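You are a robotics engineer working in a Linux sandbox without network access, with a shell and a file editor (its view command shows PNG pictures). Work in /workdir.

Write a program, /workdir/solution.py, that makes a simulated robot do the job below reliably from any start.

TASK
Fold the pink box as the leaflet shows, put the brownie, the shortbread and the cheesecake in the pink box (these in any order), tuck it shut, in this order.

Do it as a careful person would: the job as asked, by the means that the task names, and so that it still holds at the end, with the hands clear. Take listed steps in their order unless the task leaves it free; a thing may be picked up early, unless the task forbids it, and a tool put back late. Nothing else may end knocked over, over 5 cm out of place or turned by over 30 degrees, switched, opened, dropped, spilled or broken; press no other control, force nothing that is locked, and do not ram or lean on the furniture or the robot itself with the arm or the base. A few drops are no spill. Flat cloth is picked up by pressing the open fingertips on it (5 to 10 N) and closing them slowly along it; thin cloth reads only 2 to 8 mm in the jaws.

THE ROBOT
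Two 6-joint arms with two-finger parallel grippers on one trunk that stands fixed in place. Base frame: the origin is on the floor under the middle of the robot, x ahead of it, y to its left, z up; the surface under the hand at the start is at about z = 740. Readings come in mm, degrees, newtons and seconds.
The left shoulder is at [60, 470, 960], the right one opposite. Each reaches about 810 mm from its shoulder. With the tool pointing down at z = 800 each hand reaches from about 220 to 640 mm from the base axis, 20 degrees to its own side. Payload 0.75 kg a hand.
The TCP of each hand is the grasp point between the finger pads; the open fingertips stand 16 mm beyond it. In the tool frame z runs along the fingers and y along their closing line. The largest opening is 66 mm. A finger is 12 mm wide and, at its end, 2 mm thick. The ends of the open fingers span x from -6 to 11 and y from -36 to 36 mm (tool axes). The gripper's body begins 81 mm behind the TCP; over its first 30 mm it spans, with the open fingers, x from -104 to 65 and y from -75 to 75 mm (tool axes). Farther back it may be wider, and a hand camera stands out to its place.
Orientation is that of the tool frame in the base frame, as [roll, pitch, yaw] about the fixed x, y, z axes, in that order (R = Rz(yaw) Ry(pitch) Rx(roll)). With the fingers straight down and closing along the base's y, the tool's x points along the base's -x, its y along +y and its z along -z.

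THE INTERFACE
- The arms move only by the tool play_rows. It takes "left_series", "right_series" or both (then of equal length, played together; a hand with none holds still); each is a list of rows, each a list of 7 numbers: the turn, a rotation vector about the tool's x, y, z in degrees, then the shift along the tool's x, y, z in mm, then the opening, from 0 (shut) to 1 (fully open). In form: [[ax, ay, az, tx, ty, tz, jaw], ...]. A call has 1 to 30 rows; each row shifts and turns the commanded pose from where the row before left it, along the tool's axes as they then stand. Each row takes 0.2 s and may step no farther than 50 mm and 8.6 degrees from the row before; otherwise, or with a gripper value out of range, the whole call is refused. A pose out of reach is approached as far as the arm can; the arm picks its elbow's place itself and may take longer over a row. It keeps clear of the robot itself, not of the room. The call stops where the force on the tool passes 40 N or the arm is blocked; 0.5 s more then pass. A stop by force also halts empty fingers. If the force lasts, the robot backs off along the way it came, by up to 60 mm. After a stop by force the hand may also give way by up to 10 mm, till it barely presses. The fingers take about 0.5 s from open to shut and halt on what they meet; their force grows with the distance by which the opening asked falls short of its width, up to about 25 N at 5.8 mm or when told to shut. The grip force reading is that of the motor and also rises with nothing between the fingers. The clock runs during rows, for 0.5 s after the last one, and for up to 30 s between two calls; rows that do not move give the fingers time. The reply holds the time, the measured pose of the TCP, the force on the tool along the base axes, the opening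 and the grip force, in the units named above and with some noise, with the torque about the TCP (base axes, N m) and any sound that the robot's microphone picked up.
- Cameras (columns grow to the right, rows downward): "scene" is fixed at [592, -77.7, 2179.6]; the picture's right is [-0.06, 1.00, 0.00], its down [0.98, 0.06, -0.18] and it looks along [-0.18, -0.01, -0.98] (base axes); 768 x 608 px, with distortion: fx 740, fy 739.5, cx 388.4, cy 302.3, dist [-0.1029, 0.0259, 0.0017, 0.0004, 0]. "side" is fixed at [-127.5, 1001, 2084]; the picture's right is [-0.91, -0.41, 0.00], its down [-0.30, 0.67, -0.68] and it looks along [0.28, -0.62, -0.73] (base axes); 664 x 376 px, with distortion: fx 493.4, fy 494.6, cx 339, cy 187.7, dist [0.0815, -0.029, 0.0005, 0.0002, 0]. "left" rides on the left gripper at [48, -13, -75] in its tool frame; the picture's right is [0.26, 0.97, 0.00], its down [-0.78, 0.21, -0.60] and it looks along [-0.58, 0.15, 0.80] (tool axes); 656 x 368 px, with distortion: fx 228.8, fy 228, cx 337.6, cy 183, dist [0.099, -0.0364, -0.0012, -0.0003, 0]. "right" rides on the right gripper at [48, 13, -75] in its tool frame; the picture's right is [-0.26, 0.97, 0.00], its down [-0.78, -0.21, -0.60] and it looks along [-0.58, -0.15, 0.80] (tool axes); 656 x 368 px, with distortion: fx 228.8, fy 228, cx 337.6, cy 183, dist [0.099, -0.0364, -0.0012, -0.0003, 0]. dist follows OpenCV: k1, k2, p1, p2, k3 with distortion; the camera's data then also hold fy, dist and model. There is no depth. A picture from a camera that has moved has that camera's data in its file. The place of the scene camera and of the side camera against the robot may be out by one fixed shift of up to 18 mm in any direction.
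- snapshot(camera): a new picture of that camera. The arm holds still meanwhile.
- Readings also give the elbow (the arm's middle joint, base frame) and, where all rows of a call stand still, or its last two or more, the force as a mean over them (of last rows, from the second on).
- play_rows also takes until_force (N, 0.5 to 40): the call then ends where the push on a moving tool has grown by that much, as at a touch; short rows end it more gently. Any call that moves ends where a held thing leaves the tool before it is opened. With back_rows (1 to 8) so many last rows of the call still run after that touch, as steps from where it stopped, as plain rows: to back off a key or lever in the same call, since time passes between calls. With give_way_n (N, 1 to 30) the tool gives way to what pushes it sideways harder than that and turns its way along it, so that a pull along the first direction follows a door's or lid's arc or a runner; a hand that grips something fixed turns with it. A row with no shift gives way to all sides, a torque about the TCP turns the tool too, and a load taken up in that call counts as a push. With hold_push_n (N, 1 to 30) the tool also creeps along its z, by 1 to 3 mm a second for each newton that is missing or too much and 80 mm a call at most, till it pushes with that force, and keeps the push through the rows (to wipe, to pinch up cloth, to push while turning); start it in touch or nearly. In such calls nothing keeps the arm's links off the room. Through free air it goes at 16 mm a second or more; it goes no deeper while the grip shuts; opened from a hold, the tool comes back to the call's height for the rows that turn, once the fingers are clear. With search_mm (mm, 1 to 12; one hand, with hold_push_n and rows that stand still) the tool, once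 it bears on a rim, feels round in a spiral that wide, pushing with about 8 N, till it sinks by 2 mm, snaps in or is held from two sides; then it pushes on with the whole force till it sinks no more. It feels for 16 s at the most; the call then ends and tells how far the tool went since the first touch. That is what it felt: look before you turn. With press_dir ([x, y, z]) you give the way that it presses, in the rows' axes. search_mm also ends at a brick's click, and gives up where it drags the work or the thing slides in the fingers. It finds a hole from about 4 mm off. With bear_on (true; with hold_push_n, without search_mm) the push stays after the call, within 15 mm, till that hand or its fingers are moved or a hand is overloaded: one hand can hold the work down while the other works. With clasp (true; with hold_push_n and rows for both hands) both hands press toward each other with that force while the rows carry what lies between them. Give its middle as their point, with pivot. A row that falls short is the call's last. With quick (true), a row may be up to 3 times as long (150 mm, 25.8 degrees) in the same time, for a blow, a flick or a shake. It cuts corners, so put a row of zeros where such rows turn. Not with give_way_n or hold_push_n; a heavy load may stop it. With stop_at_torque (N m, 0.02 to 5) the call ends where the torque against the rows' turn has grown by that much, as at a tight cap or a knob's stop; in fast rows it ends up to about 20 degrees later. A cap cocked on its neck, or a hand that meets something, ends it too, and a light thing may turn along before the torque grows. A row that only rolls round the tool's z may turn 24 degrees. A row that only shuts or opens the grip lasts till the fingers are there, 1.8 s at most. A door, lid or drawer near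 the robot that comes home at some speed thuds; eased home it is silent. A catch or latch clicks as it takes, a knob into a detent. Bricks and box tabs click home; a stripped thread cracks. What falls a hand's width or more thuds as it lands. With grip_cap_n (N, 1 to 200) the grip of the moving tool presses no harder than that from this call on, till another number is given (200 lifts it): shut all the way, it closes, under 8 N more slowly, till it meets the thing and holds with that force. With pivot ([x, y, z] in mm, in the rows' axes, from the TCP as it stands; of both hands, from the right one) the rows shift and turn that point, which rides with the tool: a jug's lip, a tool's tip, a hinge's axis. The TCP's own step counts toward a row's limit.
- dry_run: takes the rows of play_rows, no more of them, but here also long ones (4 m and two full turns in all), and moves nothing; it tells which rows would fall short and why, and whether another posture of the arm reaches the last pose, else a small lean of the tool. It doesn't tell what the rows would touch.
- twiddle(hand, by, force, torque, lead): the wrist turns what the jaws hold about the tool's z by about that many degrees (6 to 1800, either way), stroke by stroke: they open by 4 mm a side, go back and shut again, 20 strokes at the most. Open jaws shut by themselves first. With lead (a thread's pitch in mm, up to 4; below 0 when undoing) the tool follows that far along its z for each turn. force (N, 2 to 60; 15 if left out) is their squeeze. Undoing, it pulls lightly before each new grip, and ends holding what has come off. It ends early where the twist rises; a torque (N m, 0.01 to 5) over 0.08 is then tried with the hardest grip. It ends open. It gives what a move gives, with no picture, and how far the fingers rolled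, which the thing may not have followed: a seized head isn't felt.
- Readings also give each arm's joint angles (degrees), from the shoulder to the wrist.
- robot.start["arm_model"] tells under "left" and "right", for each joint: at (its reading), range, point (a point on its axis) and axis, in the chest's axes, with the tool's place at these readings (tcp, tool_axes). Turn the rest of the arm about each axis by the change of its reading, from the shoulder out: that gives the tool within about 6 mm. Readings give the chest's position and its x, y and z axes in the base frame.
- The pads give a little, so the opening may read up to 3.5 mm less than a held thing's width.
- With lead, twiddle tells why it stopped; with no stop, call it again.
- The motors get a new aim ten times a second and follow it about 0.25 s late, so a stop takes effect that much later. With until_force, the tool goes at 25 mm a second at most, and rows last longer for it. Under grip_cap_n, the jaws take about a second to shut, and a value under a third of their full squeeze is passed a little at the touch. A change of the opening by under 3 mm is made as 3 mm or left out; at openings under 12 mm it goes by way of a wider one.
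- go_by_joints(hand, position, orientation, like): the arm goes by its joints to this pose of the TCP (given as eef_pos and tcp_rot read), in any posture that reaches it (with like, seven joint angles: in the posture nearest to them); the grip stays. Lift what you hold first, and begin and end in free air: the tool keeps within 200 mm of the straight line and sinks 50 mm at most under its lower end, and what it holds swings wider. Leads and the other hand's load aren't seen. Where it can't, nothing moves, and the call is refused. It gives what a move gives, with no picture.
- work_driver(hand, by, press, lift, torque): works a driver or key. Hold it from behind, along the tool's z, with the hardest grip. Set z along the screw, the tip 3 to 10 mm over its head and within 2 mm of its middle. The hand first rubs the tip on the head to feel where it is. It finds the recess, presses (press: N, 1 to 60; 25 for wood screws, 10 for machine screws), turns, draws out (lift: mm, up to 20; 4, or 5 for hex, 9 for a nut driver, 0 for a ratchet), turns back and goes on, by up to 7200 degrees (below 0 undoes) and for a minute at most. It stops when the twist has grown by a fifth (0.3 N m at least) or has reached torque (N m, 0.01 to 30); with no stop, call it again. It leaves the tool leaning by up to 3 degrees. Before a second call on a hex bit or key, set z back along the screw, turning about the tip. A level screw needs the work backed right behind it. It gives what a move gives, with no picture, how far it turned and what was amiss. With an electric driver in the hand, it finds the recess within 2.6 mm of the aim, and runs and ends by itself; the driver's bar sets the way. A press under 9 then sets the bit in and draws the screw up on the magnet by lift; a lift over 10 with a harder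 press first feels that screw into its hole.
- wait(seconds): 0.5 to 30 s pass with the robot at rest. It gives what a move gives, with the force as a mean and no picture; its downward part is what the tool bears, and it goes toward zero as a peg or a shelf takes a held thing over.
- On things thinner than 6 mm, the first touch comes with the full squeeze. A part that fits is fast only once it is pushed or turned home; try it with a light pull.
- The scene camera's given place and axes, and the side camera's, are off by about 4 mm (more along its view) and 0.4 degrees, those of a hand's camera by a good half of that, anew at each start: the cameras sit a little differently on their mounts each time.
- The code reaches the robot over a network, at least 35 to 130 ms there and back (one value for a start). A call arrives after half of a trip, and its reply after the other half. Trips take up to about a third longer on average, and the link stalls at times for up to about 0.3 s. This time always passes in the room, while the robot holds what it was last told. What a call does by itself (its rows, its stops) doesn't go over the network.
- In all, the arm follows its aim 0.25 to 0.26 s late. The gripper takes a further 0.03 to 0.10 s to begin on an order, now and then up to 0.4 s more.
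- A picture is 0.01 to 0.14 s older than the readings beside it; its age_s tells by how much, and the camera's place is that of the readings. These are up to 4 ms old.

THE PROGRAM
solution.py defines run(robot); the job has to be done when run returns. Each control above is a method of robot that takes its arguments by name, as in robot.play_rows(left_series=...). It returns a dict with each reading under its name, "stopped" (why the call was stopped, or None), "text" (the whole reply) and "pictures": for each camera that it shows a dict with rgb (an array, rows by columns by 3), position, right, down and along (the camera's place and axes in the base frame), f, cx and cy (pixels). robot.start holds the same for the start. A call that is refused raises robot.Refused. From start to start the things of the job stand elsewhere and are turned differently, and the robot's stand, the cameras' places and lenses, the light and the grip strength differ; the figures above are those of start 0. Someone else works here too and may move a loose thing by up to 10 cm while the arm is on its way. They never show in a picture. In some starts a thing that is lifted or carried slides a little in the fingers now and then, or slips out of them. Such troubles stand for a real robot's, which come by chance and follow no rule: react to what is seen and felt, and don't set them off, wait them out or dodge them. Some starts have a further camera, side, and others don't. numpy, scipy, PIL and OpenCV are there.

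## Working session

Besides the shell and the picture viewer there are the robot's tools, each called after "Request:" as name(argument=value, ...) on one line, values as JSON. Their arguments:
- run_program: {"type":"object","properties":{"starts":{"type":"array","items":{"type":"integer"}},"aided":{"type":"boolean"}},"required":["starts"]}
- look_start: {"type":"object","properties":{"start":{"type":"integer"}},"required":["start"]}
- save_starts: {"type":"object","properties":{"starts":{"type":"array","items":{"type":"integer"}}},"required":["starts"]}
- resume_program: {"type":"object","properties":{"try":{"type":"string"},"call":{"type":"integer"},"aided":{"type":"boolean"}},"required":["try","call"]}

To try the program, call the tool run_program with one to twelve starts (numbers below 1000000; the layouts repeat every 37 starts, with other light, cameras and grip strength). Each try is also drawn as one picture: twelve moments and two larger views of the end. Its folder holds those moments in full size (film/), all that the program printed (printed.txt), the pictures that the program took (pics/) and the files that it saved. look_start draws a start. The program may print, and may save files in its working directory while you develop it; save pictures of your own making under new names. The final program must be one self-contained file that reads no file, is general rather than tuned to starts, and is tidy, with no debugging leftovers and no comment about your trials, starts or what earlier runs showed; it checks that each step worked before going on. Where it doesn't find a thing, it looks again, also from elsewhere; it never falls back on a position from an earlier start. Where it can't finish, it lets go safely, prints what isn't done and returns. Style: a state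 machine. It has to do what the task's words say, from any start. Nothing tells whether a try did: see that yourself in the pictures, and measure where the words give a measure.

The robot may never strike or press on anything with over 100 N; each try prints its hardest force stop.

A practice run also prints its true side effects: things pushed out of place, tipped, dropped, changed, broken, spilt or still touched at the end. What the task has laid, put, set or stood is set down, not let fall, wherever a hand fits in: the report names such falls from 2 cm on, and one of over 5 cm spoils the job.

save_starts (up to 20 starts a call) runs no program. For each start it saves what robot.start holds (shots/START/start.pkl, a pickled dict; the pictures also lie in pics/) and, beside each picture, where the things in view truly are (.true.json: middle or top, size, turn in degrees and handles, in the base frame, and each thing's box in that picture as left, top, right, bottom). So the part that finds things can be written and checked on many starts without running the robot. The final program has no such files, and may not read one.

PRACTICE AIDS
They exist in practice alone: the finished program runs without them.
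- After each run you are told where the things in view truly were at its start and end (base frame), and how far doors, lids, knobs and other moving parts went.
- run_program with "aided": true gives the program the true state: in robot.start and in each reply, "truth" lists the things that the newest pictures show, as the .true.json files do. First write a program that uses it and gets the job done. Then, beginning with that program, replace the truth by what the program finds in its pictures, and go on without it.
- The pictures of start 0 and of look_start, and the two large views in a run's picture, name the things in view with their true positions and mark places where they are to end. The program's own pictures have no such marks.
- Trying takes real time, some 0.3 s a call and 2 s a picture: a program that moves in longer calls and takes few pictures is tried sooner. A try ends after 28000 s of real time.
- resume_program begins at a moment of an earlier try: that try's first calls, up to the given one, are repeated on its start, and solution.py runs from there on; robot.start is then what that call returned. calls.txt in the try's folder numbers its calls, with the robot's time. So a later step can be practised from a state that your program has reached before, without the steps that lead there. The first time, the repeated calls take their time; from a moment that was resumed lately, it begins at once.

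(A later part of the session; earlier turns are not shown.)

```bash
cd /workdir; cat dev/flat.py dev/cam.py dev/mock2.py dev/mock.py dev/sh.py dev/dy.py dev/h2.py; ls runs | tail -20; ls runs/081_start23 runs/081_start5
```

```text
TABLE = 740.
HALF = [(203.3, 0), (203.3, 32.5), (206.3, 34.5), (206.3, 66), (203.3, 68), (203.3, 86), (154.4, 88.5), (147.7, 88.5), (147.7, 92), (96.6, 92), (96.6, 94.5), (152.5, 94.5), (152.5, 131), (133, 141), (93.2, 141), (93.2, 142.7), (-93.2, 142.7), (-93.2, 141), (-132, 141), (-152, 131), (-152, 94.5), (-96.6, 94.5), (-96.6, 92), (-147.7, 92), (-147.7, 87.2), (-155, 87.2), (-156, 95), (-162, 105), (-178, 118), (-202, 130.5), (-308, 130.5), (-325, 87.2), (-331, 87.2), (-331, 83), (-374.5, 70.5)]
OUT = np.array(HALF + [(u, -v) for u, v in HALF[:0:-1]])
SLOTS = [np.array([(88, s*33), (91.8, s*33), (91.8, s*68), (88, s*68)])[::-s] for s in (1, -1)]
def samples(polys, ds=3):
    P = []; N = []
    for poly in polys:
        for a, b in zip(poly, np.roll(poly, -1, 0)):
            L = np.linalg.norm(b-a)
            if L < 6: continue
            t = (b-a)/L
            for s in np.linspace(2, L-2, max(2, int(L/ds))): P.append(a+t*s); N.append([t[1], -t[0]])
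    return np.array(P), np.array(N)
def flat_fit(cam, T, radii=(30, 20, 12, 6, 4, 3, 3), dbg=None):
    f = cv2.GaussianBlur(cam['rgb'].astype(np.float32), (0, 0), 0.7)+2; bg = f[..., 2]/f[..., 1]; rg = f[..., 0]/f[..., 1]
    blue = f[..., 2]; H, W = blue.shape
    pink = ((bg > 0.85) & (rg > 1.13) & (blue > 50)).astype(np.float32)
    wood = ((bg < 0.72) & (rg > 1.2) & (f[..., 0] > 45)).astype(np.float32)
    P2, N2 = samples([OUT]+SLOTS); app = apply
    for rad in radii:
        c = inv(T)[:3, 3]
        z = np.where(((c[:2]-P2)*N2).sum(1) > 0, 0.3, 2.9)
        P = np.c_[P2, z]; N = np.c_[N2, 0*z]; Tn = np.c_[-N2[:, 1], N2[:, 0], 0*z]
        Pc = app(T, P); uv = project(cam, Pc)
        t = project(cam, app(T, P+Tn*.5))-uv; n = np.c_[t[:, 1], -t[:, 0]]; n /= np.linalg.norm(n, axis=1)[:, None]+1e-9
        n *= np.sign(((project(cam, app(T, P+N*.5))-uv)*n).sum(1))[:, None]
        ok = (Pc[:, 2] > 20) & (np.hypot(Pc[:, 0], Pc[:, 1]) < 1.6*Pc[:, 2]) & (uv[:, 0] > 4) & (uv[:, 0] < W-5) & (uv[:, 1] > 4) & (uv[:, 1] < H-5)
        P, uv, n = P[ok], uv[ok], n[ok]
        if len(P) < 20: return T, 0, 9, None
        s = np.arange(-rad-3, rad+3.1, .5)
        G = (uv[:, None]+s[None, :, None]*n[:, None]).astype(np.float32)
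        smp = lambda im: cv2.remap(im, G[..., 0], G[..., 1], cv2.INTER_LINEAR, borderMode=cv2.BORDER_CONSTANT)
        pk, wd, bl = smp(pink), smp(wood), smp(blue)
        sc = (bl[:, 5:-7]-bl[:, 7:-5])*(pk[:, :-12] > .5)*((wd[:, 12:] > .5) | (wd[:, 9:-3] > .5))
        sc = sc*(1-0.3*np.abs(s[6:-6])/rad)
        k = sc.argmax(1); i = np.arange(len(k)); good = (sc[i, k] > 8) & (k > 0) & (k < sc.shape[1]-1)
        gr = bl[:, 5:-7]-bl[:, 7:-5]; kk = np.clip(k, 1, sc.shape[1]-2)
        a, b, c = gr[i, kk-1], gr[i, kk], gr[i, kk+1]
        off = s[6:-6][k]+.5*np.clip(.5*(a-c)/np.minimum(a-2*b+c, -1e-3), -1, 1)
        P, n, tgt = P[good], n[good], (uv+off[:, None]*n)[good]
        if len(P) < 20: return T, 0, 9, None
        for it in range(4):
            res = lambda T: ((project(cam, app(T, P))-tgt)*n).sum(1)
            r0 = res(T)
            J = np.stack([(res(twist(e*.01)@T)-r0)/.01 for e in np.eye(6)], 1)
            w = 1/(1+(r0/max(.6, rad/4))**2)
            Hs = J.T@(J*w[:, None])
            T = twist(np.linalg.solve(Hs+np.diag([.02]*3+[.05]*3)*(rad*rad/4), -J.T@(w*r0)))@T
    r0 = res(T)
    return T, int((abs(r0) < 1).sum()), float(np.median(abs(r0))), Hs
def calibrate(rig, views, B0):
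    """views: (arm, q, box->camera, information)"""
    arms = list(rig.arms.values())
    prior = np.r_[np.tile(np.r_[1, .6, .6, 2, 2, 2.5, 2, 2, 2, .3, .3, .3], 2), 30, 30, 1., 5]
    W = [np.linalg.cholesky(inv(inv(H+1e-6*np.eye(6))*.7**2+np.diag([.4]*3+[.08]*3)**2)).T for _, _, _, H in views]
    def box(x): return frame(B0[:3, 3]+x[24:27], Rz(x[27])@B0[:3, :3])
    def errs(x):
        out = []
        for arm, q, T, _ in views:
            y = x[12*arms.index(arm):][:12]
            out.append(untwist(inv(arm.fk(q+y[:6])@arm.given_mount@twist(y[6:]))@box(x)@inv(T)))
        return out
    x = least_squares(lambda x: np.r_[np.concatenate([w@e for w, e in zip(W, errs(x*prior))]), x], np.zeros(28), loss='soft_l1', f_scale=2).x*prior
    for i, arm in enumerate(arms):
        q = arm.ik(arm.goal)-arm.offset
        arm.offset = x[12*i:12*i+6]; arm.mount = arm.given_mount@twist(x[12*i+6:12*i+12]); arm.goal = arm.fk(q+arm.offset)
        print(arm.name, 'offset', arm.offset.round(2).tolist(), 'mount', x[12*i+6:12*i+12].round(2).tolist())
    return box(x)


# ---------------------------------------------------------------- cameras
def camera_pose(pic):
    axes = np.stack([pic['right'], pic['down'], pic['along']], 1)
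    return frame(pic['position'], Rotation.from_matrix(axes).as_matrix())


def project(pic, points):
    """Pixels of points given in the camera's frame."""
    depth = np.maximum(points[..., 2], 1e-3)
    x, y = np.clip(points[..., 0] / depth, -1.9, 1.9), np.clip(points[..., 1] / depth, -1.9, 1.9)
    k1, k2, p1, p2, k3 = pic.get('dist', np.zeros(5))
    r2 = np.minimum(x * x + y * y, 3.2)
    g = 1 + r2 * (k1 + r2 * (k2 + r2 * k3))
    return np.stack([pic['f'] * (x * g + 2 * p1 * x * y + p2 * (r2 + 2 * x * x)) + pic['cx'],
                     pic.get('fy', pic['f']) * (y * g + p1 * (r2 + 2 * y * y) + 2 * p2 * x * y) + pic['cy']], -1)


def rays(pic, pixels):
    K = np.array([[pic['f'], 0, pic['cx']], [0, pic.get('fy', pic['f']), pic['cy']], [0, 0, 1.]])
    xy = cv2.undistortPointsIter(np.asarray(pixels, float).reshape(-1, 1, 2), K,
                                 np.array(pic.get('dist', np.zeros(5)), float), None, None, (3, 30, 1e-9))
    return np.c_[xy.reshape(-1, 2), np.ones(len(xy))]
"""Kinematic stand-in: arms follow exactly, strokes leave what was expected."""
import sys,pickle,runpy,json,os,time
import numpy as np
from scipy.spatial.transform import Rotation as Ro
def go(S):
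    st=pickle.load(open(f'/workdir/shots/{S}/start.pkl','rb')); st.pop('truth',None)
    things={t['name']:t for t in json.load(open(f'/workdir/shots/{S}/pics/000_scene.true.json'))['things']}
    G={'__name__':'sol'}; exec(compile(open('/workdir/solution.py').read(),'solution.py','exec'),G)
    class M:
        Refused=RuntimeError; mock=1
        def __init__(s):
            s.T={}; s.w={}; s.t=0
            for h in ('left','right'):
                T=np.eye(4); T[:3,3]=st[h+'_eef_pos']; T[:3,:3]=Ro.from_euler('xyz',st[h+'_tcp_rot'],degrees=True).as_matrix(); s.T[h]=T; s.w[h]=66
            s.start=dict(st); s.start.update(s.rd())
        def rd(s):
            r=dict(stopped=None,text='',time_s=s.t,pictures=st['pictures'])
            for h in s.T: r.update({h+'_eef_pos':s.T[h][:3,3].tolist(),h+'_tcp_rot':Ro.from_matrix(s.T[h][:3,:3]).as_euler('xyz',degrees=True).tolist(),h+'_grip_width':max(s.w[h],8),h+'_force':[0,0,0],h+'_ft_torque':[0,0,0],h+'_joint angles':[0]*7,h+'_gripper_force':0})
            return r
        def play_rows(s,**k):
            n=0
            for h in s.T:
                for r in k.get(h+'_series',[]):
                    assert np.linalg.norm(r[:3])<=8.6 and np.linalg.norm(r[3:6])<=50
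                    D=np.eye(4); D[:3,:3]=Ro.from_rotvec(np.radians(r[:3])).as_matrix(); D[:3,3]=r[3:6]; s.T[h]=s.T[h]@D; s.w[h]=66*r[6]
                n=max(n,len(k.get(h+'_series',[])))
            assert 0<n<=30; s.t+=.6+.2*n
            return s.rd()
        def snapshot(s,camera): return s.rd()
        def wait(s,seconds): s.t+=seconds; return s.rd()
    E=G['Eyes']; ot=G['on_table']
    E.observe=lambda self,views,name: None
    E.find_cake=lambda self,name: ot(*things[name]['centre'][:2],things[name]['yaw'])
    G['find_cake']=lambda view,name,*a,**k: G['JOB'][0].room.cakes[name]
    G['sight_blank']=lambda view,box:(view,np.linalg.inv(view.pose)@box,np.eye(6)*.01)
    G['MOCK']=True; G['save']=lambda *a:None; G['RESUME']=None; G['packed']=lambda p:None
    os.makedirs('/tmp/mock',exist_ok=True); os.chdir('/tmp/mock'); G['run'](M())
for S in sys.argv[1:]: print('#### start',S); go(S)
"""Kinematic stand-in: runs solution.py with arms that follow exactly, to catch unreachable poses and slips of the pen."""
import sys,pickle,runpy,io,contextlib,os,re
import numpy as np
from scipy.spatial.transform import Rotation as Ro
src=open('/workdir/solution.py').read(); ck=re.findall(r"begin\(robot, '([^']*)'",src)
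S=re.findall(r'start(\d+)',ck[-1])[0]; st=pickle.load(open(f'/workdir/shots/{S}/start.pkl','rb'))
import json
truth=pickle.load(open('/workdir/runs/'+ck[-1],'rb')).get('truth') or json.load(open(f'/workdir/shots/{S}/pics/000_scene.true.json'))['things']
class M:
    Refused=RuntimeError
    def __init__(s):
        s.T={}; s.w={}; s.t=0
        d=pickle.load(open('/workdir/runs/'+ck[-1],'rb'))
        for h in ('left','right'):
            T=d['arms'][h]['aim'].copy(); T[:3,3]-=16*T[:3,2]; s.T[h]=T; s.w[h]=d['arms'][h]['jaw']*66
        s.start=dict(st); s.start.update(s.rd())
    def rd(s):
        r=dict(stopped=None,text='',time_s=s.t,truth=truth,pictures=st['pictures'])
        for h in s.T: r.update({h+'_eef_pos':s.T[h][:3,3].tolist(),h+'_tcp_rot':Ro.from_matrix(s.T[h][:3,:3]).as_euler('xyz',degrees=True).tolist(),h+'_grip_width':s.w[h],h+'_force':[0,0,0],h+'_ft_torque':[0,0,0],h+'_joint angles':[0]*7,h+'_gripper_force':0})
        return r
    def play_rows(s,**k):
        for h in s.T:
            for r in k.get(h+'_series',[]):
                D=np.eye(4); D[:3,:3]=Ro.from_rotvec(np.radians(r[:3])).as_matrix(); D[:3,3]=r[3:6]; s.T[h]=s.T[h]@D; s.w[h]=66*r[6]
        return s.rd()
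    def snapshot(s,camera): return s.rd()
    def wait(s,seconds): return s.rd()
os.chdir('/tmp'); f=io.StringIO()
try:
    with contextlib.redirect_stdout(f): runpy.run_path('/workdir/solution.py')['run'](M())
    print('mock ok')
finally:
    out=f.getvalue().split('\n'); print('\n'.join(l for l in out if '-v' in sys.argv or 'reach' in l or l.startswith('#')))
"""compact dbg"""
import sys,re,glob
for f in sorted(glob.glob(f'/workdir/runs/{sys.argv[1]}*/dbg.txt')):
    out=[]; on=len(sys.argv)<3
    for l in open(f):
        l=' '.join(l.split())
        if not on:
            on=sys.argv[2] in l; continue
        if len(sys.argv)>3 and sys.argv[3] in l: break
        l=l.replace('[ ','[').replace('. ',' ').replace('.]',']').replace('-0 ','0 ')
        if l.startswith('Done'): out.append('\n'); continue
        m=re.match(r'look (\d+) [a-z ]+(\[.*)',l)
        if m: l=m.group(2)
        m=re.match(r'> (\d+) \d+s (\w+) (.*)margin (.*)',l)
        if m: l='>%s %s m%s'%(m.group(1),m.group(2) if m.group(2)!='steadied' else m.group(3).split()[0],m.group(4))
        out.append(l+'; ')
    print('##',f.split('/')[-2],''.join(out))
"""dy.py RUN lo hi arm [panel names...]: the calls in the box's true frame"""
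import sys,pickle,numpy as np
G={'__name__':'sol'}; exec(open('/workdir/solution.py').read(),G); globals().update({k:v for k,v in G.items() if k not in('print','__name__')})
run,lo,hi,h=sys.argv[1],int(sys.argv[2]),int(sys.argv[3]),sys.argv[4]; names=sys.argv[5:]
D=pickle.load(open(f'/workdir/runs/{run}/dyn.pkl','rb')); L=[r for r in pickle.load(open(f'/workdir/runs/{run}/log.pkl','rb')) if r['kind']=='look' and r['views'][0]['n']<=lo+1]
import glob; B0=L[-1].get('box1',L[-1].get('box')) if 'box' not in L[-1] else L[-1]['box']; delta=L[-1]['delta']
st=pickle.load(open('/workdir/shots/0/start.pkl','rb')); arms={'l':Arm('left',st),'r':Arm('right',st)}; IS={v:k for k,v in SH.items()}; T={}
for d in D:
    T.update(d['truth'])
    if not lo<=d['n']<=hi: continue
    out='%d %.0fs'%(d['n'],d['t'])
    for k in h:
        arm=arms[k]; a=d['arms'][arm.name]; arm.offset=a['offset']; arm.read({arm.name+'_tcp_rot':a['rot'],arm.name+'_eef_pos':a['pos'],arm.name+'_grip_width':a['w'],arm.name+'_joint angles':[0]*7})
        P=inv(B0)@arm.pose; Gl=inv(B0)@a['goal']; f=apply(P,[[4,a['w']/2,0],[4,-a['w']/2,0]])
        out+=' %s tips %s %s miss %s w %.1f/%.0f gf %.0f F %s/%s'%(k,f[0],f[1],(P-Gl)[:3,3],a['w'],a['gap'],a['gf'],(B0[:3,:3].T@a['F']).round().astype(int),(B0[:3,:3].T@np.array(a['force'],float)).round().astype(int))
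    if 'pink box' in T:
        B,A=true_state(T,{n:0 for n in TN},d['truth']); B=frame(delta*(1,1,0))@B
        out+=' | box %s '%place_of(inv(B0)@B).round().astype(int)+' '.join('%s=%.0f%s'%(n,A[IS[n]],'' if 'pink box '+TN[IS[n]] in d['truth'] else '?') for n in names)
    print(' '.join(out.split()).replace('[ ','['))
def verbose(job, stroke, place, cake=None):
    r = Rehearsal(job.rig, job.room, place, cake); worst = {}
    def move(arm, way, **_):
        for point in map(as_point, way):
            gap = r.last[arm].gap if point.gap is None else point.gap
            r.last[arm] = Point(point.pose, gap); pose = r.place @ point.pose; P = hand_points(pose, gap); low = P[P[:, 2] < TABLE+4, 0]
            for k, v in dict(room=3*arm.room(pose), plat=off_block(P, r.room.PLATFORM).min(), leaf=r.room.off_leaflet(P), things=off_hand(r.things, pose, gap)+6, edge=low.min(initial=np.inf)-r.room.table_from+15).items():
                if v < worst.get(k, (np.inf,))[0]: worst[k] = (round(float(v)), arm.name[0], pose[:3, 3].round().tolist()) + ((arm.ik(pose).round().tolist() if arm.ik(pose) is not None else None,) if k == 'room' else ())
    r.move = move; stroke(r); print(worst)
070_start23
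071_start23
072_start23
073_start23
074_start23
075_start23
076_start23
077_start1
077_start2
077_start23
077_start5
078_start1
078_start2
078_start5
079_start5
080_start5
081_start1
081_start2
081_start23
081_start5
runs/081_start23:
calls.txt
ck_101.pkl
ck_118.pkl
ck_124.pkl
ck_136.pkl
ck_156.pkl
ck_175.pkl
ck_181.pkl
ck_196.pkl
ck_211.pkl
ck_216.pkl
ck_230.pkl
ck_235.pkl
ck_252.pkl
ck_258.pkl
ck_274.pkl
ck_280.pkl
ck_294.pkl
ck_3.pkl
ck_313.pkl
ck_330.pkl
ck_336.pkl
ck_34.pkl
ck_352.pkl
ck_435.pkl
ck_442.pkl
ck_458.pkl
ck_475.pkl
ck_488.pkl
ck_49.pkl
ck_501.pkl
ck_507.pkl
ck_525.pkl
ck_541.pkl
ck_546.pkl
ck_562.pkl
ck_580.pkl
ck_598.pkl
ck_614.pkl
ck_620.pkl
ck_63.pkl
ck_634.pkl
ck_658.pkl
ck_665.pkl
ck_680.pkl
ck_694.pkl
ck_710.pkl
ck_726.pkl
ck_743.pkl
ck_759.pkl
ck_766.pkl
ck_777.pkl
ck_788.pkl
ck_800.pkl
ck_814.pkl
ck_82.pkl
ck_829.pkl
ck_841.pkl
ck_852.pkl
ck_end.pkl
dbg.txt
dyn.pkl
film
film.png
log.pkl
pics
printed.txt
solution.py

runs/081_start5:
calls.txt
ck_112.pkl
ck_127.pkl
ck_146.pkl
ck_165.pkl
ck_178.pkl
ck_197.pkl
ck_203.pkl
ck_216.pkl
ck_236.pkl
ck_255.pkl
ck_261.pkl
ck_275.pkl
ck_290.pkl
ck_295.pkl
ck_3.pkl
ck_308.pkl
ck_313.pkl
ck_32.pkl
ck_330.pkl
ck_336.pkl
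ck_352.pkl
ck_358.pkl
ck_374.pkl
ck_389.pkl
ck_406.pkl
ck_412.pkl
ck_426.pkl
ck_505.pkl
ck_512.pkl
ck_525.pkl
ck_543.pkl
ck_561.pkl
ck_578.pkl
ck_592.pkl
ck_598.pkl
ck_61.pkl
ck_616.pkl
ck_630.pkl
ck_635.pkl
ck_650.pkl
ck_668.pkl
ck_684.pkl
ck_700.pkl
ck_706.pkl
ck_718.pkl
ck_741.pkl
ck_748.pkl
ck_762.pkl
ck_778.pkl
ck_794.pkl
ck_809.pkl
ck_819.pkl
ck_829.pkl
ck_836.pkl
ck_851.pkl
ck_860.pkl
ck_874.pkl
ck_883.pkl
ck_892.pkl
ck_901.pkl
ck_910.pkl
ck_92.pkl
ck_end.pkl
dbg.txt
dyn.pkl
film
film.png
log.pkl
pics
printed.txt
solution.py
```

```bash
cd /workdir; grep -n "def lock\|def rim\|def press" -A42 dev/xf.py | sed -n 1,150p
```

```text
157:def lock_front(A, beta=10, rho=38):
158-    f0 = tang('front') or 20
159-    def Bp(f, r=46): return np.array([96.6, 1.5])+r*E2(f)+1.5*E2(f-90)
160-    def S(b, roll, g_, f=None): return (sect(b, roll, g_/2, beta=beta), g_/66, f)
161-    out = np.array([96.6+58*cos(f0)+12, max(1, 58*sin(f0)-16)])
162-    g.travel({A: [S(out+(15, 15), rho, 66)]})
163-    g.move({A: [S(out+(6, 0), rho, 66), S(Bp(f0-8), rho, 66)]}, step=8); fsay('under', A)
164-    for lo, hi in ((f0-3, 92),):
165-        g.move({A: [S(Bp(f), rho, 66, F(-3*sin(f), 0, 3*cos(f))) for f in np.arange(lo, hi, 4)]}, step=8); fsay('up', A)
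166-    def both(a, b, f=None):
167-        d = np.array(b, float)-a; return S(b, heading([d[0], -d[1]]), norm(d), f)
168-    g.move({A: [both((64, 78), (97.5, 48), F(-3, 0, 0))]*3}, step=8); fsay('over', A)
169-    g.move({A: [both((62, 58), (97.5, 44), F(-3, 0, -3))]}, step=5, turn=3); fsay('level', A)
170-    g.move({A: [both((64, 40), (98, 38), F(-2, 0, -6))]}, step=4, turn=3); fsay('down', A)
171-    g.move({A: [both((72, 28), (98.5, 28), F(-1, 0, -6))]}, step=2); fsay('down', A)
172-    g.move({A: [(sect((93.5, 26), 0, beta=beta), 0, F(0, 0, -2))]}, step=3, rest=6); fsay('shut', A)
173:def press_rim(A, H, beta=10):
174-    P = lambda z: B@hand([88, -70, z], 32, 40)
175-    g.move({H: [H.goal, shifted(H.goal, [0, 0, 10]), shifted(H.goal, [0, 0, 80]), (P(85), 0), P(68)]}); fsay('above', A)
176-    g.move({H: [P(58), (P(54), 0, (0, 0, -10))]}, step=3, rest=3); fsay('press', H); fsay('', A)
177-    g.move({H: [(P(52), 0, (0, 0, -22))]}, step=3, rest=8); fsay('press', H); fsay('', A)
178-    g.move({A: [(A.goal, 0)]}, rest=6, grip_cap_n=6); fsay('light', A)
179-    g.take(rb.wait(seconds=4)); fsay('held', H)
180-    g.move({A: [(A.goal, .4), A.goal]}, rest=3); fsay('open', A)
181-    g.move({H: [P(56), P(64), P(100)]}, step=8); fsay('off', H)
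182-    g.move({A: [sect((93.5, 90), 0, beta=beta)]}, step=10); fsay('free', A)
183-def raise_front(A, beta=2, rho=40, top=112, v=55.):
184-    w0, i0 = tang('rim'), tang('inner'); phi = 90-rho
185-    def on(f, w, i, r): return np.array([96.6, 1.5])+51.1*E2(f)+6.7*E2(f+w)+r*E2(f+w+i)+1.5*E2(f+w+i-90)
186-    def S(b, f=None): return (sect(b, rho, 33, v=v, beta=beta), 1., f)
187-    def tip(f):
188-        k = np.interp(f, (0, 10), (0, 5)); w, i = w0+k, i0+k; a = f+w+i
189-        if a < phi: e = on(f, w, i, 50); return e-min(14, (e[1]-.5)/sin(phi))*E2(phi)
190-        return on(f, w, i, np.interp(a, (phi, 90+w+i), (36, 16)))
191-    T = lambda a, n: F(-n*sin(a), 0, n*cos(a))
192-    e = on(0, w0, i0, 52)
193-    g.travel({A: [(P, 1.) for P in swing(A, S((e[0]+8, 60))[0])]+[S((e[0]+8, 15))]})
194-    g.move({A: [S((e[0]+8, 1)), S((e[0]+4, .5), (0, 0, -1.5)), S(tip(0)+(-2, 0), (0, 0, -1))]}, step=4); fsay('under', A)
195-    for lo, hi in ((3, 30), (30, 60), (60, 91)):
196-        g.move({A: [S(tip(f), T(f+w0+i0, 2)) for f in np.arange(lo, hi, 3)]}, step=8); fsay('up', A)
197-    for lo, hi in ((w0+10, 60), (60, top-i0)):
198-        g.move({A: [S(on(90, w, i0+3, 16), T(90+w+i0, 5)+F(-2*sin(w), 0, 0)) for w in np.arange(lo, hi, 5)]}, step=8, rest=2); fsay('over', A)
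199-    g.take(rb.wait(seconds=8)); fsay('held', A)
200-    g.move({A: [S(on(90, 60, i0, 16)), S(on(70, 50, i0, 16)), S(on(45, 50, i0, 16)+(8, 0))]}, step=8); fsay('back', A)
201-
202-def bsect(p, roll, y=0., v=0., beta=0., ls=1):
203-    """Hand across the lid; p = (u, z) of the finger that is y toward -u from the middle; roll > 0 leans the hand's top toward -u."""
204-    return B @ hand([p[0], v, p[1]], -90*ls, beta, roll*ls, -ls*y)
205-def EB(a): return np.array([-cos(a), sin(a)])
206-def lidpt(b, l, r): return np.array([-96.6, 1.5])+51.1*EB(b)+r*EB(b+l)+1.5*EB(b+l-90)
207-def bsay(t, A): print(t, where(A, (4, 0, 0))[[0, 2]], 'w', A.width, 'F', (B[:3, :3].T@A.force).round(), [tang(n) for n in ('back', 'lid', 'flap', 'near wing', 'far wing', 'near back ear', 'far back ear')], angles(rb.truth).split('|')[1], end=';\n')
208-def grip_front(A, v=0., beta=10):
209-    g.travel({A: [(T, .5) for T in swing(A, sect((93.3, 100), 0, v=v, beta=beta))]+[sect((93.3, 65), 0, v=v, beta=beta)]})
210-    g.move({A: [sect((93.3, 30), 0, v=v, beta=beta), (sect((93.3, 30), 0, v=v, beta=beta), 0)]}, step=10, rest=3, grip_cap_n=200)
211-def lift_lid(A, top=42, beta=-8):
212-    fl = tang('flap')
213-    def G(b, r=21): return bsect(lidpt(b, 0, 183.3)-1.5*EB(b-90)+r*EB(b+fl), 90-b-fl, beta=beta)
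214-    g.travel({A: [(T, .45) for T in swing(A, G(0, 90))]+[G(0, 55)]})
215-    g.move({A: [G(0), (G(0), 0)]}, step=10, rest=2, grip_cap_n=200); bsay('grip', A)
--
353:def press_lid(A):
354-    P = lambda z, f=0: fstick((72, z), (0, 0, -f), roll=20)
355-    g.move({A: [P(130), P(95)]}); g.move({A: [P(58), P(54, 8)]}, step=4, rest=3); csay('pressed', A)
356-    g.take(rb.wait(seconds=10)); g.move({A: [P(60), P(110)]}, step=6); csay('off', A)
357-def corner(l, du=0., dz=0., f=None, beta=-8, z=43.):
358-    lo = np.array([-98.1+du, z+dz]); hinge = lidpt(90, l, 0); d = EB(90+l); c = np.array([-98.1, z])-hinge
359-    s = c@d+np.sqrt((c@d)**2-c@c+66**2); up = hinge+s*d-np.array([-98.1, z])
360-    return (bsect(lo, min(50, heading(up)), 33, beta=beta), 1., f)
361-def tuck(A, H, r=25, top=110, l1=71):
362-    f = tang('flap') or 56
363-    g.travel({A: [(T, 0.) for T in swing(A, fstick((125, 60))[0])]+[fstick((108, 30))]}); g.settle(A)
364-    g.move({A: [fstick((100, 28))]}, step=4)
365-    g.travel({H: [(T, 1.) for T in swing(H, corner(0, -110, 45)[0])]+[corner(0, -85)]}); g.settle(H)
366-    g.move({H: [corner(0, -30)]}, step=8); csay('half', H)
367-    g.move({H: [corner(0)]}, step=6); csay('braced', H)
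368-    g.move({H: [corner(l) for l in range(44, 59, 2)]}, step=6); csay('58', H)
369-    g.move({A: [fstick((110, 32)), fstick((165, 70))]}, step=10)
370-    g.move({H: [corner(l) for l in range(58, l1+1, 1)]}, step=6); csay('l1', H)
371-    p0 = lidxy(90, l1, f, r)
372-    g.travel({A: [fstick(p0+(45, 15)), fstick(p0+(10, 8))]}); g.settle(A)
373-    P = lambda l, f_: fstick(lidxy(90, l, f_, r), F(-.06*(f_-f), 0, 0))
374-    g.move({A: [P(l1, f_) for f_ in np.arange(f, top+1, 5)]}, step=4, rest=2); csay('flap', A)
375-    for ls in ((73, 74, 75, 76, 77), (78, 79, 80, 81, 82)):
376-        g.move({A: [P(l, top) for l in ls], H: [corner(l) for l in ls]}, step=10); csay('l %d' % ls[-1], A)
377-    p = lidxy(90, 82, top, r)
378-    g.move({A: [fstick(p+(8, 0)), fstick(p+(30, 10)), fstick(p+(60, 50))]}, step=5); csay('L off', A)
```

```bash
cd /workdir; python3 dev/dy.py 081_start23 385 432 lr FW RIM IW | cut -c1-260; python3 dev/sh.py 081_start23 | cut -c1-900 | head -20
```

```text
385 896s l tips [96.1 63.3 41.8] [64.3 63.3 42. ] miss [-4.9 1.5 12.8] w 31.8/27 gf 11 F [9 4 20]/[-1 0 -6] r tips [-30.6 -18.7 5.6] [-33.9 -51.1 5.7] miss [1. -4.3 0.1] w 32.6/33 gf 1 F [-1 2 14]/[0 0 -20] | box [-1 -1 1] FW=91 RIM=13 IW=110
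386 902s l tips [96.2 62.7 32.7] [68.7 62.7 32.5] miss [-2.6 0.9 3.5] w 27.5/27 gf 5 F [4 1 13]/[-1 0 -6] r tips [-30.6 -18.8 5.6] [-33.9 -51.2 5.7] miss [1. -4.4 0.1] w 32.6/33 gf 0 F [-3 3 16]/[0 0 -20] | box [-1 -1 1] FW=90 RIM=22 IW=118
387 904s l tips [95.8 62.9 31.9] [82.8 62.9 31.9] miss [-4.2 1.1 0.8] w 13.0/0 gf 20 F [-9 -2 4]/[0 0 -4] r tips [-30.5 -18.7 5.7] [-33.8 -51.1 5.8] miss [1.1 -4.3 0.2] w 32.6/33 gf 0 F [-3 3 15]/[0 0 -20] | box [-1 -1 1] FW=90 RIM=42 IW=124
388 909s l tips [95.9 63. 30.6] [88.1 63. 30.5] miss [-1.5 1.2 -0.5] w 7.8/0 gf 32 F [-6 -1 2]/[0 0 -4] r tips [-30.2 -18.7 5.7] [-33.6 -51.1 5.8] miss [1.4 -4.3 0.2] w 32.6/33 gf 0 F [-2 3 14]/[0 0 -20] | box [-1 -1 1] FW=90 RIM=58 IW=121
389 914s l tips [96.4 63.6 28.1] [88.6 63.7 28.1] miss [-1.1 3.4 -2.4] w 7.8/0 gf 33 F [-7 -2 0]/[0 0 0] r tips [-29.6 -18.6 5.9] [-33. -51. 6.] miss [2. -4.2 0.4] w 32.6/33 gf 0 F [-2 2 13]/[0 0 -20] | box [0 -1 1] FW=90 RIM=58 IW=121
390 915s l tips [96.7 63.6 28.2] [88.9 63.6 28.2] miss [-0.7 3.4 -2.4] w 7.8/0 gf 32 F [-5 -2 0]/[0 0 0] r tips [-29.4 -19. 21.4] [-32.7 -51.3 21.6] miss [2.3 -4.5 2. ] w 32.5/33 gf 0 F [4 -5 -4]/[0 0 0] | box [0 -1 1] FW=90 RIM=58 IW=121
391 916s l tips [96.9 63.6 28.2] [89.1 63.6 28.2] miss [-0.5 3.4 -2.4] w 7.8/0 gf 32 F [-5 -2 0]/[0 0 0] r tips [-33.5 -15.3 98.6] [-36.7 -47.7 98.7] miss [-1.8 -0.9 -1.9] w 32.5/33 gf 0 F [0 0 -4]/[0 0 0] | box [1 -1 1] FW=90 RIM=58 IW=121
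392 921s l tips [97.7 63.3 28.3] [89.9 63.3 28.3] miss [0.3 3.1 -2.3] w 7.8/0 gf 32 F [-4 -1 0]/[0 0 0] r tips [20.7 -44.1 103.8] [20.7 -44.1 103.8] miss [0.7 1.1 -1.2] w 0.0/0 gf 24 F [1 0 1]/[0 0 0] | box [1 -1 0] FW=90 RIM=59 IW=121
393 922s l tips [97.8 63.3 28.3] [90. 63.3 28.3] miss [0.4 3.1 -2.3] w 7.8/0 gf 32 F [-4 -1 1]/[0 0 0] r tips [20.4 -44.9 103.4] [20.4 -44.9 103.4] miss [0.4 0.2 -1.6] w 0.0/0 gf 23 F [3 -4 -2]/[0 0 0] | box [1 -1 1] FW=90 RIM=59 IW=121
394 923s l tips [97.9 63.2 28.3] [90.1 63.2 28.3] miss [0.5 3. -2.3] w 7.8/0 gf 32 F [-4 -1 0]/[0 0 0] r tips [19.7 -44.6 102.3] [19.7 -44.6 102.3] miss [-0.2 0.6 -2.7] w 0.0/0 gf 23 F [2 -3 -3]/[0 0 0] | box [1 -1 1] FW=90 RIM=59 IW=121
395 924s l tips [98. 63.2 28.3] [90.2 63.2 28.3] miss [0.6 3. -2.3] w 7.8/0 gf 32 F [-4 -1 0]/[0 0 0] r tips [20.2 -44.7 103.9] [20.2 -44.7 103.9] miss [0.2 0.4 -1.1] w 0.0/0 gf 23 F [1 -4 -4]/[0 0 0] | box [1 -1 1] FW=90 RIM=59 IW=120
396 925s l tips [98.1 63.2 28.3] [90.3 63.2 28.3] miss [0.7 3. -2.3] w 7.8/0 gf 32 F [-4 -1 0]/[0 0 0] r tips [20.1 -44.7 104.4] [20.1 -44.7 104.4] miss [0.1 0.4 -0.6] w 0.0/0 gf 23 F [3 -3 -4]/[0 0 0] | box [1 -1 1] FW=90 RIM=59 IW=120
397 926s l tips [98.2 63.2 28.3] [90.4 63.2 28.3] miss [0.8 3. -2.3] w 7.8/0 gf 32 F [-3 -1 0]/[0 0 0] r tips [93.5 -43.1 85.4] [93.5 -43.1 85.4] miss [3.5 2. 5.4] w 0.0/0 gf 23 F [-4 5 2]/[0 0 0] | box [1 -1 1] FW=90 RIM=59 IW=120
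398 927s l tips [98.1 63.3 28.4] [90.3 63.3 28.4] miss [0.7 3.1 -2.2] w 7.8/0 gf 33 F [-3 -2 0]/[0 0 0] r tips [106.8 -47.7 74.1] [106.8 -47.7 74.1] miss [1.7 -2.5 4.1] w 0.0/0 gf 23 F [-6 5 1]/[0 0 0] | box [2 -1 1] FW=90 RIM=59 IW=120
399 928s l tips [98.2 63.3 28.4] [90.4 63.3 28.4] miss [0.8 3.1 -2.2] w 7.8/0 gf 32 F [-3 -1 0]/[0 0 0] r tips [107.3 -46.9 74.2] [107.3 -46.9 74.2] miss [2.2 -1.7 4.2] w 0.0/0 gf 23 F [1 -1 2]/[0 0 0] | box [2 -1 1] FW=90 RIM=59 IW=120
400 929s l tips [98.2 63.2 28.4] [90.4 63.2 28.4] miss [0.8 3. -2.2] w 7.8/0 gf 32 F [-2 -1 0]/[0 0 0] r tips [105.9 -44.3 70.3] [105.9 -44.3 70.3] miss [1. 0.9 0.3] w 0.0/0 gf 23 F [-1 1 2]/[0 0 0] | box [2 -1 1] FW=90 RIM=59 IW=120
401 930s l tips [98.3 63.2 28.5] [90.5 63.2 28.5] miss [0.9 3. -2.1] w 7.8/0 gf 32 F [-2 -2 1]/[0 0 0] r tips [104.8 -46.8 69.4] [104.8 -46.8 69.4] miss [-0.3 -1.7 -0.6] w 0.0/0 gf 23 F [4 -4 -2]/[0 0 0] | box [2 -1 1] FW=90 RIM=59 IW=120
402 931s l tips [98.3 63.2 28.5] [90.5 63.2 28.5] miss [0.9 3. -2.1] w 7.8/0 gf 32 F [-2 -1 0]/[0 0 0] r tips [104.7 -45.1 69.8] [104.7 -45.1 69.8] miss [-0.3 0. -0.3] w 0.0/0 gf 23 F [4 -4 -3]/[0 0 0] | box [2 -1 1] FW=90 RIM=59 IW=120
403 934s l tips [98.9 62.9 28.4] [91.1 62.9 28.4] miss [1.5 2.6 -2.2] w 7.8/0 gf 32 F [-1 0 0]/[0 0 0] r tips [103.4 -46. 56.3] [103.4 -46. 56.3] miss [-1.6 -0.9 -0.7] w 0.0/0 gf 23 F [-2 3 9]/[0 0 -10] | box [2 -1 0] FW=90 RIM=59 IW=120
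404 936s l tips [99.5 62.5 28.2] [91.5 62.5 28.2] miss [2. 2.2 -2.4] w 8.0/0 gf 32 F [-1 -1 0]/[0 0 0] r tips [103.9 -46.4 56. ] [103.9 -46.4 56. ] miss [-1.1 -1.2 4. ] w 0.0/0 gf 23 F [-7 8 24]/[0 0 -28] | box [3 -1 0] FW=90 RIM=60 IW=120
405 940s l tips [99.8 62.5 28. ] [91.8 62.5 27.9] miss [2.3 2.2 -2.6] w 8.0/0 gf 32 F [-1 0 0]/[0 0 0] r tips [104. -46.6 56.2] [104. -46.6 56.2] miss [-1. -1.4 4.2] w 0.0/0 gf 23 F [-7 7 24]/[0 0 -28] | box [3 -2 0] FW=90 RIM=60 IW=119
406 944s l tips [100.5 62.5 28. ] [92.3 62.4 27.9] miss [2.9 2.2 -2.6] w 8.3/0 gf 14 F [0 -2 -1]/[0 0 0] r tips [104.4 -46.6 56.2] [104.4 -46.6 56.2] miss [-0.6 -1.5 4.2] w 0.0/0 gf 23 F [-4 5 23]/[0 0 -28] | box [3 -2 0] FW=90 RIM=61 IW=119
407 948s l tips [100.5 62.2 28. ] [92. 62.3 27.8] miss [2.7 2. -2.7] w 8.5/0 gf 10 F [-4 -1 0]/[0 0 0] r tips [104.4 -46.9 56.1] [104.4 -46.9 56.1] miss [-0.6 -1.8 4.1] w 0.0/0 gf 23 F [-5 5 23]/[0 0 -28] | box [3 -2 0] FW=90 RIM=61 IW=118
408 952s l tips [101.1 62.1 28.3] [92.5 62.1 28.2] miss [3.3 1.9 -2.3] w 8.6/0 gf 7 F [1 0 0]/[0 0 0] r tips [104.9 -46.8 56. ] [104.9 -46.8 56. ] miss [-0.1 -1.6 4. ] w 0.0/0 gf 23 F [-3 4 22]/[0 0 -28] | box [4 -2 0] FW=90 RIM=62 IW=117
409 955s l tips [101.2 61.9 27.9] [92.1 62. 27.7] miss [3.1 1.7 -2.8] w 9.1/0 gf 5 F [-4 -2 -1]/[0 0 0] r tips [104.6 -47. 54.9] [104.6 -47. 54.9] miss [-0.4 -1.9 2.9] w 0.0/0 gf 23 F [-3 4 22]/[0 0 -28] | box [4 -2 0] FW=90 RIM=75 IW=105
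410 958s l tips [101.4 61.9 27.9] [92.3 62. 27.7] miss [3.3 1.7 -2.8] w 9.1/0 gf 5 F [-3 -2 0]/[0 0 0] r tips [104.7 -47.1 54.6] [104.7 -47.1 54.6] miss [-0.3 -2. 3.6] w 0.0/0 gf 23 F [-2 0 26]/[0 0 -33] | box [4 -2 0] FW=90 RIM=78 IW=102
411 960s l tips [101.4 62. 27.8] [92.3 62. 27.7] miss [3.3 1.7 -2.8] w 9.1/0 gf 5 F [1 0 0]/[0 0 0] r tips [104.5 -47. 54.6] [104.5 -47. 54.6] miss [-0.5 -1.9 2.6] w 0.0/0 gf 23 F [0 0 24]/[0 0 -28] | box [4 -2 0] FW=90 RIM=79 IW=101
412 964s l tips [101. 62.1 27.8] [92.7 62.1 27.7] miss [3.3 1.8 -2.8] w 8.3/0 gf 32 F [1 0 0]/[0 0 0] r tips [104.5 -47. 54.5] [104.5 -47. 54.5] miss [-0.5 -1.9 2.5] w 0.0/0 gf 23 F [-1 -1 24]/[0 0 -28] | box [4 -2 0] FW=90 RIM=79 IW=102
413 967s l tips [101.3 62.1 27.8] [92.5 62.1 27.7] miss [3.4 1.8 -2.8] w 8.8/0 gf 14 F [1 -1 1]/[0 0 0] r tips [104.5 -46.9 54.5] [104.5 -46.9 54.5] miss [-0.5 -1.8 2.5] w 0.0/0 gf 23 F [1 -1 24]/[0 0 -28] | box [4 -2 0] FW=90 RIM=79 IW=102
414 971s l tips [101.3 62.2 27.8] [92.3 62.2 27.7] miss [3.3 1.9 -2.8] w 9.0/0 gf 10 F [0 0 0]/[0 0 0] r tips [104.5 -46.9 54.5] [104.5 -46.9 54.5] miss [-0.5 -1.8 2.5] w 0.0/0 gf 23 F [2 -1 24]/[0 0 -28] | box [4 -2 0] FW=90 RIM=79 IW=102
415 975s l tips [101.5 62.2 27.8] [92.4 62.2 27.7] miss [3.4 1.9 -2.8] w 9.1/0 gf 7 F [2 0 0]/[0 0 0] r tips [104.5 -46.8 54.5] [104.5 -46.8 54.5] miss [-0.5 -1.7 2.5] w 0.0/0 gf 23 F [0 -1 24]/[0 0 -28] | box [4 -2 0] FW=90 RIM=79 IW=102
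416 979s l tips [101.4 62.2 27.8] [92.1 62.2 27.7] miss [3.2 1.9 -2.8] w 9.3/0 gf 4 F [-2 0 0]/[0 0 0] r tips [104.3 -46.9 54.5] [104.3 -46.9 54.5] miss [-0.7 -1.8 2.5] w 0.0/0 gf 23 F [1 -1 24]/[0 0 -28] | box [4 -2 0] FW=90 RIM=79 IW=102
417 981s l tips [101.4 62.1 27.8] [92.1 62.1 27.7] miss [3.2 1.8 -2.8] w 9.3/0 gf 4 F [-1 0 0]/[0 0 0] r tips [104.4 -46.9 54.4] [104.4 -46.9 54.4] miss [-0.6 -1.8 3.4] w 0.0/0 gf 23 F [-3 3 26]/[0 0 -33] | box [4 -2 0] FW=90 RIM=79 IW=101
418 983s l tips [101.3 62.1 27.8] [92. 62.1 27.7] miss [3.1 1.8 -2.8] w 9.3/0 gf 4 F [-1 -1 0]/[0 0 0] r tips [104.2 -46.9 54.4] [104.2 -46.9 54.4] miss [-0.8 -1.8 2.4] w 0.0/0 gf 23 F [-1 1 24]/[0 0 -28] | box [4 -2 0] FW=90 RIM=79 IW=101
419 987s l tips [100.9 62.2 27.8] [92.6 62.2 27.7] miss [3.2 1.9 -2.8] w 8.3/0 gf 32 F [1 -1 -1]/[0 0 0] r tips [104.3 -46.8 54.5] [104.3 -46.8 54.5] miss [-0.7 -1.7 2.5] w 0.0/0 gf 23 F [1 0 24]/[0 0 -28] | box [4 -2 0] FW=90 RIM=79 IW=101
420 990s l tips [101. 62.2 27.8] [92.4 62.2 27.7] miss [3.2 1.9 -2.8] w 8.6/0 gf 14 F [0 0 -1]/[0 0 0] r tips [104.3 -46.8 54.5] [104.3 -46.8 54.5] miss [-0.7 -1.7 2.5] w 0.0/0 gf 22 F [2 -1 24]/[0 0 -28] | box [4 -2 0] FW=90 RIM=79 IW=101
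421 994s l tips [101.3 62.3 27.8] [92.3 62.3 27.7] miss [3.3 2. -2.8] w 9.0/0 gf 10 F [1 -1 1]/[0 0 0] r tips [104.4 -46.7 54.5] [104.4 -46.7 54.5] miss [-0.6 -1.6 2.5] w 0.0/0 gf 22 F [0 0 25]/[0 0 -28] | box [4 -2 0] FW=90 RIM=79 IW=101
422 998s l tips [101.1 62.2 27.8] [92. 62.2 27.7] miss [3. 1.9 -2.8] w 9.1/0 gf 7 F [-3 -2 0]/[0 0 0] r tips [104.2 -46.8 54.4] [104.2 -46.8 54.4] miss [-0.8 -1.7 2.4] w 0.0/0 gf 23 F [0 1 24]/[0 0 -28] | box [4 -2 0] FW=90 RIM=79 IW=101
423 1002s l tips [101.5 62.4 27.9] [92.2 62.4 27.8] miss [3.3 2.1 -2.7] w 9.3/0 gf 4 F [2 0 0]/[0 0 0] r tips [104.4 -46.7 54.5] [104.4 -46.7 54.5] miss [-0.6 -1.6 2.5] w 0.0/0 gf 23 F [1 -1 24]/[0 0 -28] | box [4 -1 0] FW=90 RIM=79 IW=101
424 1004s l tips [101.7 62.4 27.9] [92.4 62.4 27.8] miss [3.6 2.1 -2.7] w 9.3/0 gf 4 F [1 0 0]/[0 0 0] r tips [104.8 -46.7 54.5] [104.8 -46.7 54.5] miss [-0.2 -1.6 3.5] w 0.0/0 gf 22 F [-2 4 25]/[0 0 -33] | box [4 -1 0] FW=90 RIM=79 IW=101
425 1006s l tips [101.8 62.4 27.9] [92.5 62.4 27.8] miss [3.7 2.1 -2.7] w 9.3/0 gf 4 F [1 0 -1]/[0 0 0] r tips [104.9 -46.7 54.5] [104.9 -46.7 54.5] miss [-0.1 -1.6 2.5] w 0.0/0 gf 23 F [0 1 26]/[0 0 -28] | box [4 -1 0] FW=90 RIM=79 IW=101
426 1010s l tips [101.1 62.2 27.9] [92.8 62.2 27.8] miss [3.4 1.9 -2.7] w 8.3/0 gf 32 F [-1 -1 0]/[0 0 0] r tips [104.8 -46.8 54.4] [104.8 -46.8 54.4] miss [-0.2 -1.7 2.4] w 0.0/0 gf 23 F [0 1 27]/[0 0 -28] | box [4 -2 0] FW=90 RIM=79 IW=102
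427 1014s l tips [101.2 62.2 27.9] [92.4 62.2 27.8] miss [3.3 1.9 -2.7] w 8.8/0 gf 14 F [-1 0 1]/[0 0 0] r tips [104.7 -46.9 54.4] [104.7 -46.9 54.4] miss [-0.3 -1.8 2.4] w 0.0/0 gf 23 F [-1 1 26]/[0 0 -28] | box [4 -2 0] FW=90 RIM=79 IW=102
428 1018s l tips [101.9 62.3 27.8] [92.9 62.3 27.7] miss [3.9 2. -2.8] w 9.0/0 gf 10 F [-1 0 0]/[0 0 0] r tips [104.9 -46.9 54.4] [104.9 -46.9 54.4] miss [-0.1 -1.8 2.4] w 0.0/0 gf 23 F [0 1 28]/[0 0 -28] | box [4 -1 0] FW=90 RIM=79 IW=102
429 1021s l tips [101.8 62.2 27.8] [92.7 62.2 27.7] miss [3.7 1.9 -2.8] w 9.1/0 gf 7 F [-1 0 0]/[0 0 0] r tips [104.9 -46.9 54.4] [104.9 -46.9 54.4] miss [-0.1 -1.8 2.4] w 0.0/0 gf 23 F [0 -1 26]/[0 0 -28] | box [4 -1 0] FW=90 RIM=79 IW=102
430 1025s l tips [101.8 62.2 27.8] [92.5 62.2 27.7] miss [3.6 1.9 -2.8] w 9.3/0 gf 4 F [0 -1 0]/[0 0 0] r tips [104.8 -46.9 54.4] [104.8 -46.9 54.4] miss [-0.2 -1.8 2.4] w 0.0/0 gf 23 F [-1 1 25]/[0 0 -28] | box [4 -1 0] FW=90 RIM=79 IW=101
431 1028s l tips [101.9 62.2 27.8] [92.6 62.2 27.7] miss [3.7 1.9 -2.8] w 9.3/0 gf 4 F [1 0 0]/[0 0 0] r tips [105.1 -46.9 54.4] [105.1 -46.9 54.4] miss [0.1 -1.8 3.4] w 0.0/0 gf 23 F [-3 4 28]/[0 0 -33] | box [4 -2 0] FW=90 RIM=79 IW=101
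432 1030s l tips [129.5 62.2 28.3] [63.9 62.2 27.7] miss [3.2 1.9 -2.6] w 65.6/66 gf 0 F [-1 -1 -1]/[0 0 0] r tips [105.1 -46.9 54.3] [105.1 -46.9 54.3] miss [0.1 -1.7 3.4] w 0.0/0 gf 23 F [-2 4 26]/[0 0 -33] | box [4 -2 0] FW=90 RIM=80 IW=99
## 081_start23 
cal [5, 8] [0.4 0.4 -0.3 -1.2 -1.4 -0.3] [-0.2 0.1 -0.5 -0.1 0.2 -0.5]; delta [3.4 -1.3 0 ]; 

[399 -64 88] FS=0; >40 drag m74; [382 -155 87] FS=0; >55 drag m95; [373 -188 87] FS=0; >69 prise m44; [369 -188 87] FS=9; >88 prise m44; [356 -187 87] FS=24; >107 scoop m46; [355 -192 89] FS=82; 
[355 -192 89] NS=1; >129 carry m16; [444 -150 91] NS=1; >142 prise m55; [459 -149 90] NS=24; >162 scoop m17; [454 -152 90] NS=82 nfe=-1; 
[453 -152 90] fbe=-1; >187 carry m19; [380 -221 91] fbe=-1; >201 turn_ear m86; [384 -214 88] fbe=81; 
[384 -214 88] nbe=-1; >221 turn_ear m18; [379 -204 93] nbe=80; 
[379 -204 93] nfe=-1; >241 turn_ear m15; [374 -207 91] nfe=82; 
[374 -207 91] ffe=-1; >264 turn_ear m36; [380 -209 94] ffe=83; 
[380 -209 94] IW=-0; >286 carry m59; [374 -245 91] IW=-0; >300 prise m57; [374 -256 91] IW=17; >319 scoop m42; [372 -251 92] RIM=4 IW=69; 
[372 -251 92] FW=1; >342 carry m40; [385 -92 91] FW=1; >359 lock_front m15; [387 -89 91] FW=90 RIM=76 IW=103 FS=89 ffe=90 NS=89 nfe=90; 
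[387 -89 91] fw=0; >449 carry m39; [382 -34 91] fw=0; >464 prise m28; [377 -32 90] fw=13; >481 scoop m28; [383 -39 91] fw=72; >494 flatten m24; [379 -39 91] fw=91; 
[379 -39 91] FL=0; >512 prise m71; [376 -20 92] FL=23; >530 scoop m76; [361 -22 94] FL=64; 
[361 -22 94] nw=1; >552 carry m25; [433 -3 91] nw=1; >568 prise m53; [447 0 91] nw=24; >586 scoop m36; [444 -2 91] nw=82; >604 flatten m64; [451 1 92] nw=88; 
[451 1 92] nbe=80; >626 carry m52; [402 -16 91] nbe=80; >641 turn_ear m68; [402 -17 91] FW=52 RIM=44 IW=70 FS=84 ffe=84 NS=84 nfe=83 nbe=92; 
[402 -17 91] fbe=81; >671 turn_ear m23; Trouble (square the far back ear): the left hand missed the card; [405 -54 91] FW=35 IW=72 FS=82 ffe=79 fbe=81 NS=82 nfe=80; >687 turn_ear m13; Trouble (square the far back ear): the left hand missed the card; [409 -90 92] FW=29 fbe=81; >701 carry m36; [403 -50 91] fbe=81; >717 turn_ear m4; Trouble (square the far back ear): the left hand missed the card; [407 -77 90] fbe=81; >733 carry m36; [402 -51 90] fbe=81; >750 turn_ear m6; Trouble (square the far back ear): the left hand missed the card; [407 -81 89] fbe=81; 
[407 -81 89] LID=0; >772 carry m17; [376 -51 90] LID=0; >782 lift_lid m4; Trouble (raise the back wall): the left hand missed the card; [380 -85 89] LID=0 ffe=83 nfe=82; >794 carry m17; [374 -52 90] LID=0; >805 lift_lid m6; Trouble (raise the back wall): the left hand missed the card; [377 -84 89] LID=0; >820 carry m17; [375 -50 90] LID=0; >834 lift_lid m7; Trouble (raise the back wall): the left hand missed the card; [378 -81 89] LID=0; >847 carry m16; [378 -51 90] LID=0; >857 lift_lid m8; Trouble (raise the back wall): the left hand missed the card; 
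```

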